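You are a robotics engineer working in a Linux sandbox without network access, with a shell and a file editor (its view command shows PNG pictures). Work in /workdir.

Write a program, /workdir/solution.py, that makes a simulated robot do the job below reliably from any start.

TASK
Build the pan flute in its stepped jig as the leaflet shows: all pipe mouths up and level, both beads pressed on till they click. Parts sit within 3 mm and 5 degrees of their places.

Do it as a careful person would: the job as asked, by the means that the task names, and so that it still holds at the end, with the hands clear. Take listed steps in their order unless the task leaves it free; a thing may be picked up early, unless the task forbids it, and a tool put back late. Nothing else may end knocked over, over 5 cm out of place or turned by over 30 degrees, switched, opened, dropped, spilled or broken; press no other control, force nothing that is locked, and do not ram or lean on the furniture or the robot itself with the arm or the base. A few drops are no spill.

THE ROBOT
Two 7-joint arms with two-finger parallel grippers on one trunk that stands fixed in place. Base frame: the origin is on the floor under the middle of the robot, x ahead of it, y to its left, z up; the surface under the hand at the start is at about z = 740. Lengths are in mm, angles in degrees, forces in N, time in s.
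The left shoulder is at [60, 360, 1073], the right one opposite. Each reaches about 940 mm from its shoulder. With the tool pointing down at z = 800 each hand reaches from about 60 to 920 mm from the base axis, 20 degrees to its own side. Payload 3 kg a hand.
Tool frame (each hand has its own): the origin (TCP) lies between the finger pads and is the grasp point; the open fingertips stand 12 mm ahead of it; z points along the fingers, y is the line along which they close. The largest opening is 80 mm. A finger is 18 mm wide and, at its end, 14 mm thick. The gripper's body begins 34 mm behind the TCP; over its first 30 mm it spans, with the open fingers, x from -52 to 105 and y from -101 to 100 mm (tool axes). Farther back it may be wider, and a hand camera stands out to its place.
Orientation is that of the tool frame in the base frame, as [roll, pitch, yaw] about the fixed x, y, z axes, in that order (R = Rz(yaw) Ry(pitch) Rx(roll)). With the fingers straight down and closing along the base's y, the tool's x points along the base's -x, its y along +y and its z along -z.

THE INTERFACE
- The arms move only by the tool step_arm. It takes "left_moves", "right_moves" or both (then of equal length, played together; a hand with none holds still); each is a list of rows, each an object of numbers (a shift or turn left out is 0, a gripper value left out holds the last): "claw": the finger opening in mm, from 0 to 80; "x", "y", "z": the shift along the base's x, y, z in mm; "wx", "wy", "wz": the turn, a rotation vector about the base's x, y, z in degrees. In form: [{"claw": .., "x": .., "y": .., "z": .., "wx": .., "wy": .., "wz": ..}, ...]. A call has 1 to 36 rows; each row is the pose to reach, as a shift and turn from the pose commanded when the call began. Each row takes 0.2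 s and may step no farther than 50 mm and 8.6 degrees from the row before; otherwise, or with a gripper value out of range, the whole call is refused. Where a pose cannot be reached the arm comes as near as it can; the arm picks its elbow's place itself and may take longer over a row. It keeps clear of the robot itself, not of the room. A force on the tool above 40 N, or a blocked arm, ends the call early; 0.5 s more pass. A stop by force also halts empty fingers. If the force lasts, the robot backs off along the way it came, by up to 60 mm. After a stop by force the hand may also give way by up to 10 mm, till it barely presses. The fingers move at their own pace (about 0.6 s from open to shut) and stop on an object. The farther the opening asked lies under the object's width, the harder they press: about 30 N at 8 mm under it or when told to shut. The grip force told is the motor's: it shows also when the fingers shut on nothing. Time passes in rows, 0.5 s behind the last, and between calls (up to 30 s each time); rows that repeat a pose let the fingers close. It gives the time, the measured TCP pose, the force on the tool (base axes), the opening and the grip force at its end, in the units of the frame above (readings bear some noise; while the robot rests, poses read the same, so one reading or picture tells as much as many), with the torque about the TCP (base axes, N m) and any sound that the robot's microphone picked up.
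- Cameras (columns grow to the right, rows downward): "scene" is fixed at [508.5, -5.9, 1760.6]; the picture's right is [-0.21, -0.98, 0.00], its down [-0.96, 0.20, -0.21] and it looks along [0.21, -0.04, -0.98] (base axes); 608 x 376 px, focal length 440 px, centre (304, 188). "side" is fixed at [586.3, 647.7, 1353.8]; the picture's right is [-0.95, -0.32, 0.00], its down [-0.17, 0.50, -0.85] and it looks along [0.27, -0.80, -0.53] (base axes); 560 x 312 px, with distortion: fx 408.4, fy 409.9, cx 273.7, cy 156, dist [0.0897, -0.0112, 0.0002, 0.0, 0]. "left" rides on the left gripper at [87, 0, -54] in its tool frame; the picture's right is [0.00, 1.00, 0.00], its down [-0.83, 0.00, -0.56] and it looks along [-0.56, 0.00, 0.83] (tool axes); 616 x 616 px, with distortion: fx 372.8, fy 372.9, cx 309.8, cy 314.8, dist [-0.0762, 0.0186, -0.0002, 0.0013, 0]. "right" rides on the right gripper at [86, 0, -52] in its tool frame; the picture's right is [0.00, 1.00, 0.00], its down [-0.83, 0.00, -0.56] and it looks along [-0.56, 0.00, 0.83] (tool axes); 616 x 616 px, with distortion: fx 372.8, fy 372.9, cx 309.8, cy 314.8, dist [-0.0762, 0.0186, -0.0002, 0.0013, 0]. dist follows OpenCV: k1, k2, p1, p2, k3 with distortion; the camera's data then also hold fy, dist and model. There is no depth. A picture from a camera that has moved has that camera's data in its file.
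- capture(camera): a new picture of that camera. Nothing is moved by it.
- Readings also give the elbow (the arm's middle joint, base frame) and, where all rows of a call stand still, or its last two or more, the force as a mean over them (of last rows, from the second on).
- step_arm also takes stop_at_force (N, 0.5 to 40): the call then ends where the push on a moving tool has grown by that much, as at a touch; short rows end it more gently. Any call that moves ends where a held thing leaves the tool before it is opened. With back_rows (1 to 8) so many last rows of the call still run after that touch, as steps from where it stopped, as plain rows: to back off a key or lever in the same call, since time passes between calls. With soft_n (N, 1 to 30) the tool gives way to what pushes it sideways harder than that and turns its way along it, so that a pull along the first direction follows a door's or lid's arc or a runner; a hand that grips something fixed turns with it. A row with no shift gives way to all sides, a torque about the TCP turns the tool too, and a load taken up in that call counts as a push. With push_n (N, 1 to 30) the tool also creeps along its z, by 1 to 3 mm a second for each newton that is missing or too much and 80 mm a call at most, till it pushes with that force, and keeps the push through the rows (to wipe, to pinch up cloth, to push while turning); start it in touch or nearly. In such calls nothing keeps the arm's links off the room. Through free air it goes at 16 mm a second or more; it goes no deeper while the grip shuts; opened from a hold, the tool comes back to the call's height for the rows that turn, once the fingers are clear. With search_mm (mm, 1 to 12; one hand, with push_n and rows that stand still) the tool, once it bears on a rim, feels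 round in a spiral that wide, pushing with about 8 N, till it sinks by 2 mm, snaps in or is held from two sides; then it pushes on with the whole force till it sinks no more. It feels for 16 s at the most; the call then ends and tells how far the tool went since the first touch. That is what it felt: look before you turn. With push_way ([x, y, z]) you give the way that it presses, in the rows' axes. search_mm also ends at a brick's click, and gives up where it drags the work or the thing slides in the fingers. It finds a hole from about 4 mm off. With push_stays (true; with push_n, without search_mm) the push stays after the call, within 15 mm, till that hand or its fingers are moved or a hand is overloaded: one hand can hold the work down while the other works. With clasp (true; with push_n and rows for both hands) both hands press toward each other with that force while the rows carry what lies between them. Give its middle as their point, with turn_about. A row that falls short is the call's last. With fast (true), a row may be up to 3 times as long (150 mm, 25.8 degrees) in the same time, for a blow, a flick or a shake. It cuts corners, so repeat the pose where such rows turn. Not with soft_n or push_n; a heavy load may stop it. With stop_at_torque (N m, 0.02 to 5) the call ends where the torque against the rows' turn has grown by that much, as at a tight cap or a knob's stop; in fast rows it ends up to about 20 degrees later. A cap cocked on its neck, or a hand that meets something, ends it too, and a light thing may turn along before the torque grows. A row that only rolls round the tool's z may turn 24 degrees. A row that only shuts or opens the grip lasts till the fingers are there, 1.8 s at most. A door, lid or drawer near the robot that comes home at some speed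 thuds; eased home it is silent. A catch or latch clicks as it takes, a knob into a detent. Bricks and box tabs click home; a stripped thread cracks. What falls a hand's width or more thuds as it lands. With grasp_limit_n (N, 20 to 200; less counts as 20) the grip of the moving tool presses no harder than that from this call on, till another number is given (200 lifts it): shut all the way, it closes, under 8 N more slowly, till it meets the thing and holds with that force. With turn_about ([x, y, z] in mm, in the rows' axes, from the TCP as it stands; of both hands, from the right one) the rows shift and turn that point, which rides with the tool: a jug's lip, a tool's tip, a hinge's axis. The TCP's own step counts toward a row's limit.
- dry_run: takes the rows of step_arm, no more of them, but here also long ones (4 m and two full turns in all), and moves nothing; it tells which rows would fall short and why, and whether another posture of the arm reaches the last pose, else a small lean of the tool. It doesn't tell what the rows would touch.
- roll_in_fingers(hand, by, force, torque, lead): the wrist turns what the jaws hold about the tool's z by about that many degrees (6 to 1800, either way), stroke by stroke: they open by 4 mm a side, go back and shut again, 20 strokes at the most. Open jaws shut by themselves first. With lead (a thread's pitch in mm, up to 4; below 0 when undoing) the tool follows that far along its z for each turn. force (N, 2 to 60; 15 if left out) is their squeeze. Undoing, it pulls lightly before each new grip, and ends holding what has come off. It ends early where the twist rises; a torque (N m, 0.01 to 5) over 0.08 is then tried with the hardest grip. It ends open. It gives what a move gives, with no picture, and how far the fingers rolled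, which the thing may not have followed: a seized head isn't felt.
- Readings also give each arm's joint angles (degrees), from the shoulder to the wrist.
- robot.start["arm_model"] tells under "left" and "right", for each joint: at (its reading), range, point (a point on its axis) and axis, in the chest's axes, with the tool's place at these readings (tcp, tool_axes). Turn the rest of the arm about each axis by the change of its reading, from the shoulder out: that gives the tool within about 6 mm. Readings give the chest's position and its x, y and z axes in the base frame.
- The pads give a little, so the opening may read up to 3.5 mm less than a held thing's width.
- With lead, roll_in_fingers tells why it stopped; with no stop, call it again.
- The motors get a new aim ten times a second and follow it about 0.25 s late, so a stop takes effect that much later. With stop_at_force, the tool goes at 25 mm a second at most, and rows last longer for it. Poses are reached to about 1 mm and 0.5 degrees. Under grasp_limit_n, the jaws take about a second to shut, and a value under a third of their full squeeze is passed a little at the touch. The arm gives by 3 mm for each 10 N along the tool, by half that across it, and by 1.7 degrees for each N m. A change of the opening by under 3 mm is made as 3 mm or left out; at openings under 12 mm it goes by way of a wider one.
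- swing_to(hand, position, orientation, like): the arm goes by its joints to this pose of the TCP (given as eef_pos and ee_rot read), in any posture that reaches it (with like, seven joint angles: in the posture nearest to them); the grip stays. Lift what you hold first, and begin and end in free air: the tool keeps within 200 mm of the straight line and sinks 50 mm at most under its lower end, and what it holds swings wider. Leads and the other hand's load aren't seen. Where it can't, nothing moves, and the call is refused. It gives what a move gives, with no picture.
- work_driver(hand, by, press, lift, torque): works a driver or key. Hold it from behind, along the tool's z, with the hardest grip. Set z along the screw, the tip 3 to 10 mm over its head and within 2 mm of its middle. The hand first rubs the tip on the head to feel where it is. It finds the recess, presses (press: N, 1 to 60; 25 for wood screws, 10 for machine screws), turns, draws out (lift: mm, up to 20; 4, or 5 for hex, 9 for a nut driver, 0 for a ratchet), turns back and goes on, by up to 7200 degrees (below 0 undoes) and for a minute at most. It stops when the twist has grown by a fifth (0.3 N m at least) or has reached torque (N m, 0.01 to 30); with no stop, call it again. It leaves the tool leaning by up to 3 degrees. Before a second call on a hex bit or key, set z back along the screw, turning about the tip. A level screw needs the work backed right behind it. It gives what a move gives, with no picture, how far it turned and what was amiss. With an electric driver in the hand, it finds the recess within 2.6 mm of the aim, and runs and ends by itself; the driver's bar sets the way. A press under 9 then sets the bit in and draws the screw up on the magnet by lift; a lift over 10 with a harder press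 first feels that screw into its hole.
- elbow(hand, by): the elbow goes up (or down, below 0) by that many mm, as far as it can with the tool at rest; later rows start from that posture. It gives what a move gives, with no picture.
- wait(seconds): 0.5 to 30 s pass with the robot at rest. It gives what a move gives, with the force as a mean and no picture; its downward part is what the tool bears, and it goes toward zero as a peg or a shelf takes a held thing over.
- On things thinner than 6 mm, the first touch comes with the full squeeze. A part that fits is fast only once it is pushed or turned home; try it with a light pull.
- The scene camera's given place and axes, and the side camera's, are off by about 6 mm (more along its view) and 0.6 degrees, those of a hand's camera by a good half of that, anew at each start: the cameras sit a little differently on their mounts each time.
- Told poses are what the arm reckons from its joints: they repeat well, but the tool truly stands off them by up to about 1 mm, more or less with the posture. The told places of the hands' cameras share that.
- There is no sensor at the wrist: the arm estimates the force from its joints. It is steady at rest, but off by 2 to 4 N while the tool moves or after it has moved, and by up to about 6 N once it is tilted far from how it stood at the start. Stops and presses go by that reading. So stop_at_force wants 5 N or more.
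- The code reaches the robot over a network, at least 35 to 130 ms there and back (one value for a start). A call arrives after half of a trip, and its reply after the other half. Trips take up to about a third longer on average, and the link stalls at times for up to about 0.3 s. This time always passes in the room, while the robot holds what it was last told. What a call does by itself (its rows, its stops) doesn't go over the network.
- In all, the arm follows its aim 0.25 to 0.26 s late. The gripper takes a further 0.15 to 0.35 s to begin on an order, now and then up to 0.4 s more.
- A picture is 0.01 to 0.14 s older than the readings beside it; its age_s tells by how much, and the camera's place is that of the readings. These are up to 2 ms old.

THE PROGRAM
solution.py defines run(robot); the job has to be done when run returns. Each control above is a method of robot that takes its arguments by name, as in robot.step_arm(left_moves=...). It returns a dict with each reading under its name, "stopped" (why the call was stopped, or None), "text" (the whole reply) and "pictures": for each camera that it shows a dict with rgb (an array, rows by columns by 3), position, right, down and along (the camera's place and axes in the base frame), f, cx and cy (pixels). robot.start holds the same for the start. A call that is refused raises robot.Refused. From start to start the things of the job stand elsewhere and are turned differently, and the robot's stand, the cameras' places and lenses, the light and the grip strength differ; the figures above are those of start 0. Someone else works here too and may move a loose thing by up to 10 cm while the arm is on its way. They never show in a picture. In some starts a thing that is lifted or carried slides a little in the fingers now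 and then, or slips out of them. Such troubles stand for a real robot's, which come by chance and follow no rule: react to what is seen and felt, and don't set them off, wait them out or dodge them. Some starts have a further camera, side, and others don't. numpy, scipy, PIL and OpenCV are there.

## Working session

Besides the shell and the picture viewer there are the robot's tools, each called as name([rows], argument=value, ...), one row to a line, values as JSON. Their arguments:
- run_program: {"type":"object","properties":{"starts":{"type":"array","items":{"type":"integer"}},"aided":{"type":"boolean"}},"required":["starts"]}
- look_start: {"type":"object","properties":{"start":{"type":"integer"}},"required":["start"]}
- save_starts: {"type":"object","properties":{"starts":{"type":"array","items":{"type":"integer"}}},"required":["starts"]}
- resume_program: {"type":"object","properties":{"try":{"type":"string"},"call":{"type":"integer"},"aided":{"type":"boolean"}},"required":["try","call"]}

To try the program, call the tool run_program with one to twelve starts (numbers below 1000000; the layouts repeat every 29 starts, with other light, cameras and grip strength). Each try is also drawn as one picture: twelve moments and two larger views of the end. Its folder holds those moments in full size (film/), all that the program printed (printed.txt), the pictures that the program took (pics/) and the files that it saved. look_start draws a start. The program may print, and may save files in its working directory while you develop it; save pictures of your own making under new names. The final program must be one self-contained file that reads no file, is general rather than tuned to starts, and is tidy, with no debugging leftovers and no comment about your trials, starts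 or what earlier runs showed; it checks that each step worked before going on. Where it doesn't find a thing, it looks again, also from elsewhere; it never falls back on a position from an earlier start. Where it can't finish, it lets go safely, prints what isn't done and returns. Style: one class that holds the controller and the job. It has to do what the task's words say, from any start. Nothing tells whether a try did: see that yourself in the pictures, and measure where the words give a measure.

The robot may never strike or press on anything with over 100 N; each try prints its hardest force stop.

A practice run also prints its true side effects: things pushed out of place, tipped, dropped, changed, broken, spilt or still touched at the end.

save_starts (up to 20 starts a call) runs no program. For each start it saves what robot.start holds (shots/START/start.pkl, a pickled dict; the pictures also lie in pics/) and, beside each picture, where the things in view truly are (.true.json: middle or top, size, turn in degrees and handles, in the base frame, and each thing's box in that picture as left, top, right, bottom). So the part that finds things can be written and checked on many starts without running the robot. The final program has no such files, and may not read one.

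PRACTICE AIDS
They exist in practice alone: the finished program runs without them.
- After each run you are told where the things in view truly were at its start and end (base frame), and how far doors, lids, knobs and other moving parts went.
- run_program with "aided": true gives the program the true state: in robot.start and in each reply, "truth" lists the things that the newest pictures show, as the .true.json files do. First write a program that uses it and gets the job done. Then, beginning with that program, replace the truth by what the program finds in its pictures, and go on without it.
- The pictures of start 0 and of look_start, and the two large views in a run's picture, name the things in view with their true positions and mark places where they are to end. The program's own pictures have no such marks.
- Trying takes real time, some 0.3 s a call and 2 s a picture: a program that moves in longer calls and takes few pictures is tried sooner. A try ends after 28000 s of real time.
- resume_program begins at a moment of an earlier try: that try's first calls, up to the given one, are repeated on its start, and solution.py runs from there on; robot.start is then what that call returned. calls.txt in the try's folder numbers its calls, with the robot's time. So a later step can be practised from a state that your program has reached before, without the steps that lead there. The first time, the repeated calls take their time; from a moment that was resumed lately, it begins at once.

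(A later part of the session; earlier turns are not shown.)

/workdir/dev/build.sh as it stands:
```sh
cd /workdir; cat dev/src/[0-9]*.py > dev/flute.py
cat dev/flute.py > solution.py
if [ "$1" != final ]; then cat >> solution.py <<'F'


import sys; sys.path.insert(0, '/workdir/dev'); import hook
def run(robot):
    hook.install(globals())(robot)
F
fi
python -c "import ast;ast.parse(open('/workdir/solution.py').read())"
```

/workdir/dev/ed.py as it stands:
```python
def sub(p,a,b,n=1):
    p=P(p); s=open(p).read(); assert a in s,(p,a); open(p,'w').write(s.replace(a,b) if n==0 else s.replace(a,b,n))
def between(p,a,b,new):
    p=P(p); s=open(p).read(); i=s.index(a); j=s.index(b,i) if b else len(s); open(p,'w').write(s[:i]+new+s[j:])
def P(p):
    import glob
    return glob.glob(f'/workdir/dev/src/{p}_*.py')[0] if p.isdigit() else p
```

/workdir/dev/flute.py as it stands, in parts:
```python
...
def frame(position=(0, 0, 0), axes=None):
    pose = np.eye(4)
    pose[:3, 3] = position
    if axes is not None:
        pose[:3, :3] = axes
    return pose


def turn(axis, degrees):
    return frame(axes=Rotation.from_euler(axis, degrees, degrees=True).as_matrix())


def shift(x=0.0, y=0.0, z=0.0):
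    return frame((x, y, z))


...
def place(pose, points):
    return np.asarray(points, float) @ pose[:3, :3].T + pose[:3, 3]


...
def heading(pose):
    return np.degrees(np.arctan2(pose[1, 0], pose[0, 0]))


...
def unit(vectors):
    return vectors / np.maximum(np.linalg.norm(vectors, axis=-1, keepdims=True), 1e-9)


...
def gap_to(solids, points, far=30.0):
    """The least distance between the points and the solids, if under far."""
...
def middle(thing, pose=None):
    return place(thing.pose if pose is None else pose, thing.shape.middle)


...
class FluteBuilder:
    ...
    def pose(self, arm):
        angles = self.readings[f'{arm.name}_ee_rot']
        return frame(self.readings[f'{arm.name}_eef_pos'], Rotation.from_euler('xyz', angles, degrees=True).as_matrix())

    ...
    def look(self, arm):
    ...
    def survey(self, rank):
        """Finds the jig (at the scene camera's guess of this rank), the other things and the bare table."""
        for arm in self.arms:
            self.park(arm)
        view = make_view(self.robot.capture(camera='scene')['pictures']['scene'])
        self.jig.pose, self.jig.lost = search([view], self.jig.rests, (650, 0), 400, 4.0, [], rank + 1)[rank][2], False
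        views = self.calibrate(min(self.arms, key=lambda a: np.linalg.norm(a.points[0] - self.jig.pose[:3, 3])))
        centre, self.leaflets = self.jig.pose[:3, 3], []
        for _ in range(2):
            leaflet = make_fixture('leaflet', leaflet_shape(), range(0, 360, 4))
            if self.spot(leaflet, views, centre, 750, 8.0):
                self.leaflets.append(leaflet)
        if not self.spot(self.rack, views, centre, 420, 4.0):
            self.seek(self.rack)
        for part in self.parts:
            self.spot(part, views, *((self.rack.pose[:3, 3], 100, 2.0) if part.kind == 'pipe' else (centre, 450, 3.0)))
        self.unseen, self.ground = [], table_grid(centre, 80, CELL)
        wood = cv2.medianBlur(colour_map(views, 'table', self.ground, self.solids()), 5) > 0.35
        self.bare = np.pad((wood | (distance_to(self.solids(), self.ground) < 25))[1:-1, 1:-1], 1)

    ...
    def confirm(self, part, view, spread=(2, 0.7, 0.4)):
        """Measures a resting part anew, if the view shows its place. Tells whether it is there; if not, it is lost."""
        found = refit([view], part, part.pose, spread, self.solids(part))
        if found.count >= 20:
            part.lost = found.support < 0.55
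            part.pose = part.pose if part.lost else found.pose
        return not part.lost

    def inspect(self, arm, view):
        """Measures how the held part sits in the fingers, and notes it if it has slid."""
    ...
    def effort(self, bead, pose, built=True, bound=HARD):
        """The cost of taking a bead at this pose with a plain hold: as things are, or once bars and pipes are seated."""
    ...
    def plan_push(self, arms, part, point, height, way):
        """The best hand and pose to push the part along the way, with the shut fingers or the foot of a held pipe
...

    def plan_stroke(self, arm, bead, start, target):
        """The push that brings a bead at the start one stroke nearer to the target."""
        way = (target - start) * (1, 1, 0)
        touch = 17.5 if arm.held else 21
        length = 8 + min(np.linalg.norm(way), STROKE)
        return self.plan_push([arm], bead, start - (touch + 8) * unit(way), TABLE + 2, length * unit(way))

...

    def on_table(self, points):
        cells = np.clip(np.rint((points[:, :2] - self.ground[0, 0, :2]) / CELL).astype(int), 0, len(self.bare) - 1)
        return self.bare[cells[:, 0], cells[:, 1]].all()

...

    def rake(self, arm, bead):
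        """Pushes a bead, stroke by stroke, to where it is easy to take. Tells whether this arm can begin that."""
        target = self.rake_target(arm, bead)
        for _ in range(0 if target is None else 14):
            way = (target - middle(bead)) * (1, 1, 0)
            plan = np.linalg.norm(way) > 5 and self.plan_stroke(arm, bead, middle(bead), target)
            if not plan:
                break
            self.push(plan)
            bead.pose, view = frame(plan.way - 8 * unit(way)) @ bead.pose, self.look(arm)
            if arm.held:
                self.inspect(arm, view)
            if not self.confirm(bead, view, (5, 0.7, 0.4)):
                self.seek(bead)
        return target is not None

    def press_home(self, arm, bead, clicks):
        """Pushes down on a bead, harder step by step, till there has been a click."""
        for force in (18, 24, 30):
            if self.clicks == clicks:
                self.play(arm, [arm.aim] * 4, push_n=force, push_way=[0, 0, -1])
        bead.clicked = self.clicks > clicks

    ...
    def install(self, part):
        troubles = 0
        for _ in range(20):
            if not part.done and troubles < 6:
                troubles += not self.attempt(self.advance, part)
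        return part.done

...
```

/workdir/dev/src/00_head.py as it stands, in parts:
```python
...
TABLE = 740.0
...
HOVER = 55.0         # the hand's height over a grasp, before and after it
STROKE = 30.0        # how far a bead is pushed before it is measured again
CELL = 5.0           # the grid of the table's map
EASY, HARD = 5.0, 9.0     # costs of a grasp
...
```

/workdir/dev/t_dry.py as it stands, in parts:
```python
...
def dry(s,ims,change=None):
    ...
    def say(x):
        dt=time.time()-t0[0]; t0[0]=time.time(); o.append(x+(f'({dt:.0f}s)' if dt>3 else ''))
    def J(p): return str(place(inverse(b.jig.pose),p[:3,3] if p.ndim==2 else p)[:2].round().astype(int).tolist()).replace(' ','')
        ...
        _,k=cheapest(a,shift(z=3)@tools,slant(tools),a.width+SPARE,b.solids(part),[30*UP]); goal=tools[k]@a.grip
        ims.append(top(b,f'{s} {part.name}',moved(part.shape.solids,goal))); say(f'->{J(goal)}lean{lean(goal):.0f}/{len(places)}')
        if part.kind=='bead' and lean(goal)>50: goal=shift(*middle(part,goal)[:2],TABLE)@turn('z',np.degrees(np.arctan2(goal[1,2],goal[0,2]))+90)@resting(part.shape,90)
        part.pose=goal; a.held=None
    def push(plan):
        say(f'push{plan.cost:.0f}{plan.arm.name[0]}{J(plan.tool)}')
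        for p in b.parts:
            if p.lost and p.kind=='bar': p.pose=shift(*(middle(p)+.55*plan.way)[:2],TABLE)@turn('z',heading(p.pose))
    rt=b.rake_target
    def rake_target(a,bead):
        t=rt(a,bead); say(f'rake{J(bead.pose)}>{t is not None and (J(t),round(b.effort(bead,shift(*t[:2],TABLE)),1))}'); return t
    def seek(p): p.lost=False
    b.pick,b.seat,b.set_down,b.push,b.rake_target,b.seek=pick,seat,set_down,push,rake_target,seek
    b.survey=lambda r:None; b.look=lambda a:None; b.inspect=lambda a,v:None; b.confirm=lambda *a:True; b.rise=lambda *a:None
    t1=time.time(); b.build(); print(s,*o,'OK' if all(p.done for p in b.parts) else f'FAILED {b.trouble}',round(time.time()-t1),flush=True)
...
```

```bash
cd /workdir; python - <<'E'
import sys;sys.path.insert(0,'dev')
from ed import *
between('70','    def plan_stroke','    def on_table','''    def plan_stroke(self, arm, bead, start, end):
        """The push that takes a bead from the start to the end, or None."""
        way, solids = unit((end - start) * (1, 1, 0)), self.solids(bead, arm.held)
        behind = start - (RUN_UP + (17.5 if arm.held else 21)) * way
        if gap_to(solids, np.linspace(behind, end, 12)[np.r_[0, 6:12]]) < 10 or not self.on_table(np.array([end + 20 * way])):
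            return None
        return self.plan_push([arm], bead, behind, TABLE + 2, (RUN_UP + (end - start) @ way) * way)

    def plan_raking(self, arm, bead):
        """The stops on a short way along which this arm can push the bead to where it is easy to take."""
        start, best, bound = middle(bead), [], HARD + 12
        ways = [place(turn('z', heading(self.jig.pose) + angle), (STROKE, 0, 0)) for angle in range(0, 360, 15)]
        paths, visited = [[start]], start[None]
        for path in paths:
            toll = 1.5 * len(path)
            for end in path[-1] + np.array(ways) if toll < bound else ():
                if np.linalg.norm(visited - end, axis=1).min() > 14 and self.plan_stroke(arm, bead, path[-1], end):
                    paths.append(path + [end])
                    visited = np.r_[visited, [end]]
                    cost = toll + self.effort(bead, frame(end - start) @ bead.pose, bound=min(bound - toll, HARD - 2))
                    if cost < bound:
                        best, bound = paths[-1][1:], cost
        return best

''')
between('70','    def rake(self','    def press_home','''    def rake(self, arm, bead):
        """Pushes a bead, stroke by stroke, toward where it is easy to take. Tells whether this arm can begin that."""
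        stops = self.plan_raking(arm, bead)
        for stop in stops:
            plan = self.plan_stroke(arm, bead, middle(bead), stop)
            if not plan:
                break
            self.push(plan)
            bead.pose, view = frame(stop - middle(bead)) @ bead.pose, self.look(arm)
            if arm.held:
                self.inspect(arm, view)
            if not self.confirm(bead, view, (5, 0.7, 0.4)):
                self.seek(bead)
        return bool(stops)

''')
sub('00',"STROKE = 30.0        # how far a bead is pushed before it is measured again","RUN_UP, STROKE = 8.0, 30.0     # a push on a bead: before the touch, and after it")
sub('70',"""        for part in self.parts:
            if not self.install(part):
                return
""","""        first, second = self.parts[-2:]
        if all(map(self.install, self.parts[:-2])):
            if not (first.lost or second.lost) and (first.pose - second.pose)[:3, 3] @ self.jig.pose[:3, 0] > 0:
                first.seat, second.seat = second.seat, first.seat
            self.install(first)
            self.install(second)
""")
between('dev/t_dry.py',"    rt=b.rake_target","    def seek",'''    rt=b.plan_raking
    def rake_target(a,bead):
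        t=rt(a,bead); say(f'rake{J(bead.pose)}>'+''.join(map(J,t))+(' e%.1f'%b.effort(bead,shift(*t[-1][:2],TABLE)) if t else '')); return t
''')
sub('dev/t_dry.py',"b.rake_target,b.seek=","b.plan_raking,b.seek=")
sub('dev/t_dry.py',"say(f'push{plan.cost:.0f}{plan.arm.name[0]}{J(plan.tool)}')","say(f'p{plan.cost:.0f}')")
E
sh dev/build.sh; export OMP_NUM_THREADS=1 OPENBLAS_NUM_THREADS=1; (timeout 560 python dev/t_dry.py v/m.png 22 25 0 > /tmp/a.txt 2>&1 &  timeout 560 python dev/t_dry.py v/n.png 3 19 12 > /tmp/b.txt 2>&1; wait); cat /tmp/a.txt /tmp/b.txt | sed 's/np.float64//g' | cut -c1-520
```

```text
22 fir:2l-0(10s) ->[29,-200]lean0/13 peg:0l+0 red:1l+8 rake[-300,-1]>[-274,14][-266,43][-245,64][-219,79] e0.8(6s) p3 p3 p8 p3 ora:1l-0 yel:2l+16 gre:1l+0 tea:1l-0 blu:1l-0 pur:1l+8 upp:5r+8 fir:3l-0 sec:3r+0 OK 18
25 peg:3l+8 red:0l-0 rake[103,65]>[133,65][125,94] e3.3(39s) p3 p9 ora:1l-0 yel:1l+8 gre:1l+0 tea:1l+0 blu:1l+8 pur:2r-0 upp:7l+16 fir:1l+0 sec:6r-0 OK 44
0 peg:2r+0 red:2l+8 rake[-203,144]>[-229,129][-244,103][-259,77] e1.8(9s) p3 p2 p1 ora:2r-0 yel:3r-32 gre:1r+8 tea:2r+16 blu:1r-0 pur:2r+16 upp:1r+0 fir:1r+0 sec:5l+8 OK 12
3 peg:1r-0 red:2l+0 rake[26,73]>[0,88][-21,109][-47,124][-77,124][-107,124][-136,116][-165,108][-194,101][-215,79] e2.1(14s) p12 p8 p4 p5 p5 p4 p2 p2 p2 rake[-133,51]>[-118,77][-139,98][-165,83][-191,68] e2.8(10s) p1 p2 p2 p2 ora:1l+8 yel:2l+8 gre:2l+16 tea:3l+16 blu:2r+16 pur:4r+24 upp:3r-0 fir:6l+8r5 sec:3l+8(4s) ->[25,-175]lean0/20 sec:2r+0 OK 32
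19 peg:1r+0 red:2l+8 rake[-19,66]>[-48,74][-74,89][-99,104][-129,104][-158,96][-187,88][-213,73] e3.3(17s) p4 p5 p6 p3 p2 p2 p1 ora:2r-0 yel:3r-32 gre:1r+8 tea:2r+16 blu:1r-0 pur:2r+16 upp:1r-0 fir:6l+8 sec:2r+0 OK 20
12 peg:5r+16 red:3l+16 rake[-109,75]>[-135,90][-161,105][-190,98][-219,90][-245,75][-267,54][-282,28] e1.0(14s) p10 p4 p3 p2 p2 p1 p1 ora:5l+24 yel:5l+24 gre:5r+24 tea:8r+32(4s) blu:3r+24 pur:8r-40 upp:5r-24 fir:3r+8 sec:4l+8 OK 26
```

```bash
cd /workdir; ls; ls dev dev/src; wc -l dev/src/*; cat dev/build.sh; cat dev/hook.py
```

```text
dev
pics
runs
shots
solution.py
start0
v
dev:
__pycache__
ba.py
build.sh
crop.py
ed.py
flute.py
found.pkl
geo.py
he4.npy
hook.py
lg.sh
lv.py
meas.py
meas2.py
mont.py
old
r_bar.py
r_bead.py
r_pipe.py
refit.py
show.py
src
summ.py
summ.txt
surveys
t_col.py
t_dense.py
t_dry.py
t_hand.py
t_lay.py
t_opt.py
t_plan.py
t_reach.py
t_search.py
t_spot.py
t_survey.py
t_top.py
tl.py
x_drift.py
x_hand.py
xlib.py
z.py

dev/src:
00_head.py
10_geometry.py
20_shapes.py
30_edges.py
40_search.py
50_arm.py
60_parts.py
70_job.py
   57 dev/src/00_head.py
  112 dev/src/10_geometry.py
  162 dev/src/20_shapes.py
  127 dev/src/30_edges.py
   79 dev/src/40_search.py
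  210 dev/src/50_arm.py
  136 dev/src/60_parts.py
  638 dev/src/70_job.py
 1521 total
cd /workdir; cat dev/src/[0-9]*.py > dev/flute.py
cat dev/flute.py > solution.py
if [ "$1" != final ]; then cat >> solution.py <<'F'


import sys; sys.path.insert(0, '/workdir/dev'); import hook
def run(robot):
    hook.install(globals())(robot)
F
fi
python -c "import ast;ast.parse(open('/workdir/solution.py').read())"
"""Development logging, wrapped round the clean program."""
import pickle, time, os, functools, traceback, numpy as np, cv2
def install(G):
    B=G['FluteBuilder']; LOG=[]; t0=time.time(); VIEWS=[]; G['VIEWS']=VIEWS
    f=open('log.txt','a')
    def log(*a):
        print(f'[{time.time()-t0:5.0f}]',*a,file=f,flush=True)
    G['log']=log
    tw=lambda T:np.array2string(G['to_twist'](T),precision=2,suppress_small=True,max_line_width=200)
    G['tw']=tw
    play=B.play
    def play2(self,arm,poses,claw=None,**o):
        r=play(self,arm,poses,claw,**o); R=self.readings; h=arm.name; p=self.pose(arm); g=poses[-1]
        e=np.r_[p[:3,3]-g[:3,3],G['to_twist'](p@G['inverse'](g))[3:]]
        txt=R['text'].split('clock')[0].strip().replace('\n',' ')
        extra={k:v for k,v in R.items() if not k.startswith(('left','right','chest')) and k not in('text','stopped','pictures','clock','truth')}
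        log(f'  play {h[0]} n={len(poses)} claw={claw} {o or ""} t={R["clock"]} at',p[:3,3].round(1),'err',e.round(1),'F',R[h+'_wrist_force'],'gap',R[h+'_finger_gap'],R[h+'_finger_force'],'q',np.round(R[h+'_joint angles']).astype(int),txt[:300],extra or '')
        return r
    B.play=play2
    look=B.look
    def look2(self,arm):
        v=look(self,arm); v.id=len(VIEWS)
        VIEWS.append(dict(rgb=v.rgb.astype(np.uint8),told=v.told,pose=v.pose,focal=v.focal,centre=v.centre,dist=v.dist,arm=arm.name,tool=self.pose(arm),gap=self.gap(arm),held=arm.held and arm.held.name,grip=arm.grip,
            things={t.name:t.pose for t in [self.jig,self.rack]+self.parts}))
        log(f'  look #{v.id}'); return v
    B.look=look2
    fit=G['fit']
    def fit2(views,shape,guess,spread,others=(),pivot=np.eye(4)):
        t=time.time(); r=fit(views,shape,guess,spread,others,pivot)
        name=getattr(shape,'name','whole')
        log(f'    fit {name} {[getattr(v,"id","s") for v in views]} sup {r.support:.2f} n {r.count} at',r.pose[:3,3].round(1),round(G['heading'](r.pose),1),'d',tw(G['inverse'](guess@pivot)@r.pose@pivot),f'{time.time()-t:.1f}s')
        for v in views:
            if hasattr(v,'id') and r.count:
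                e=G['edge_evidence'](v,shape,r.pose,pivot,list(others),np.zeros(6))
                if e is not None: VIEWS[v.id].setdefault('fits',[]).append((name,r.pose,r.support,e.pixels.astype(np.float32),(e.strength*(abs(e.offset)<1.2)).max(1)>.15))
        return r
    G['fit']=fit2
    def show(a):
        if hasattr(a,'name'): return a.name
        if isinstance(a,np.ndarray): return str((a[:3,3] if a.shape==(4,4) else a).round(1)) if a.size<=16 else '[..]'
        if isinstance(a,(list,tuple)): return '['+','.join(show(x) for x in a[:8])+']'
        if hasattr(a,'id'): return f'#{a.id}'
        return str(a)[:60]
    skip=('play','look','pose','gap','solids','bearing','glide','rise','set_gap','__init__')
    for n,m in list(vars(B).items()):
        if callable(m) and n not in skip and not isinstance(m,staticmethod):
            def w(self,*a,_m=m,_n=n,**k):
                log(_n,*[show(x) for x in a]); t=time.time()
                try: r=_m(self,*a,**k)
                except RuntimeError as e: log(_n,'RAISED',e); raise
                if r is not None: log(_n,'->',show(r),f'{time.time()-t:.1f}s')
                return r
            setattr(B,n,w)
    import types
    class Counting:
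        def __init__(s,r,start,n): s.r=r; s.start=start; s.n=n; s.Refused=r.Refused
        def __getattr__(s,k):
            m=getattr(s.r,k)
            def call(*a,**kw): s.n+=1; return m(*a,**kw)
            return call
    TK=('pose','done','lost','seat'); AK=('mount','calibrated','parked','aim','grip','anchor')
    def save(b,tag):
        st=dict(start=b.robot.start,n=b.robot.n,clock=b.readings['clock'],things=[{k:getattr(t,k) for k in TK if hasattr(t,k)} for t in [b.jig,b.rack]+b.parts],
                leaflets=[l.pose for l in b.leaflets],arms=[dict({k:getattr(a,k) for k in AK if hasattr(a,k)},held=a.held and a.held.name) for a in b.arms],readings={k:v for k,v in b.readings.items() if k!='pictures'})
        st['start']={k:v for k,v in st['start'].items()}
        pickle.dump(st,open(f'ck_{b.robot.n:03d}.pkl','wb')); log('CHECKPOINT',b.robot.n,tag)
    for n in ('install','seat'):
        def w(self,*a,_m=getattr(B,n),_n=n):
            save(self,_n+' '+show(a[0])); return _m(self,*a)
        setattr(B,n,w)
    def restore(robot,st):
        b=B(Counting(robot,st['start'],st['n'])); b.readings=st['readings']; b.unseen=[]
        for t,d in zip([b.jig,b.rack]+b.parts,st['things']): vars(t).update(d)
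        for p in st['leaflets']:
            l=G['make_thing']('leaflet',G['leaflet_shape'](),[0]); l.pose=p; b.leaflets.append(l)
        for a,d in zip(b.arms,st['arms']): vars(a).update(d); a.held=next((p for p in b.parts if p.name==d['held']),None)
        return b
    G['restore']=restore
    def run(robot):
        if robot.start['clock']>1: b=restore(robot,pickle.load(open('/workdir/runs/'+open('/workdir/dev/resume.txt').read().strip(),'rb')))
        else: b=B(Counting(robot,robot.start,0))
        for t in [b.jig,b.rack]+b.parts: t.shape.name=t.name
        try:
            if os.path.exists('/workdir/dev/exp.py'): exec(open('/workdir/dev/exp.py').read(),G); G['experiment'](b)
            else: b.build()
        except Exception as e: print('CRASH',repr(e)); log(traceback.format_exc())
        for a in b.arms: log('mount',a.name,tw(a.mount))
        print('real',round(time.time()-t0))
        pickle.dump(dict(views=VIEWS,mount={a.name:a.mount for a in b.arms},jig=b.jig.pose),open('views.pkl','wb'))
    return run
```

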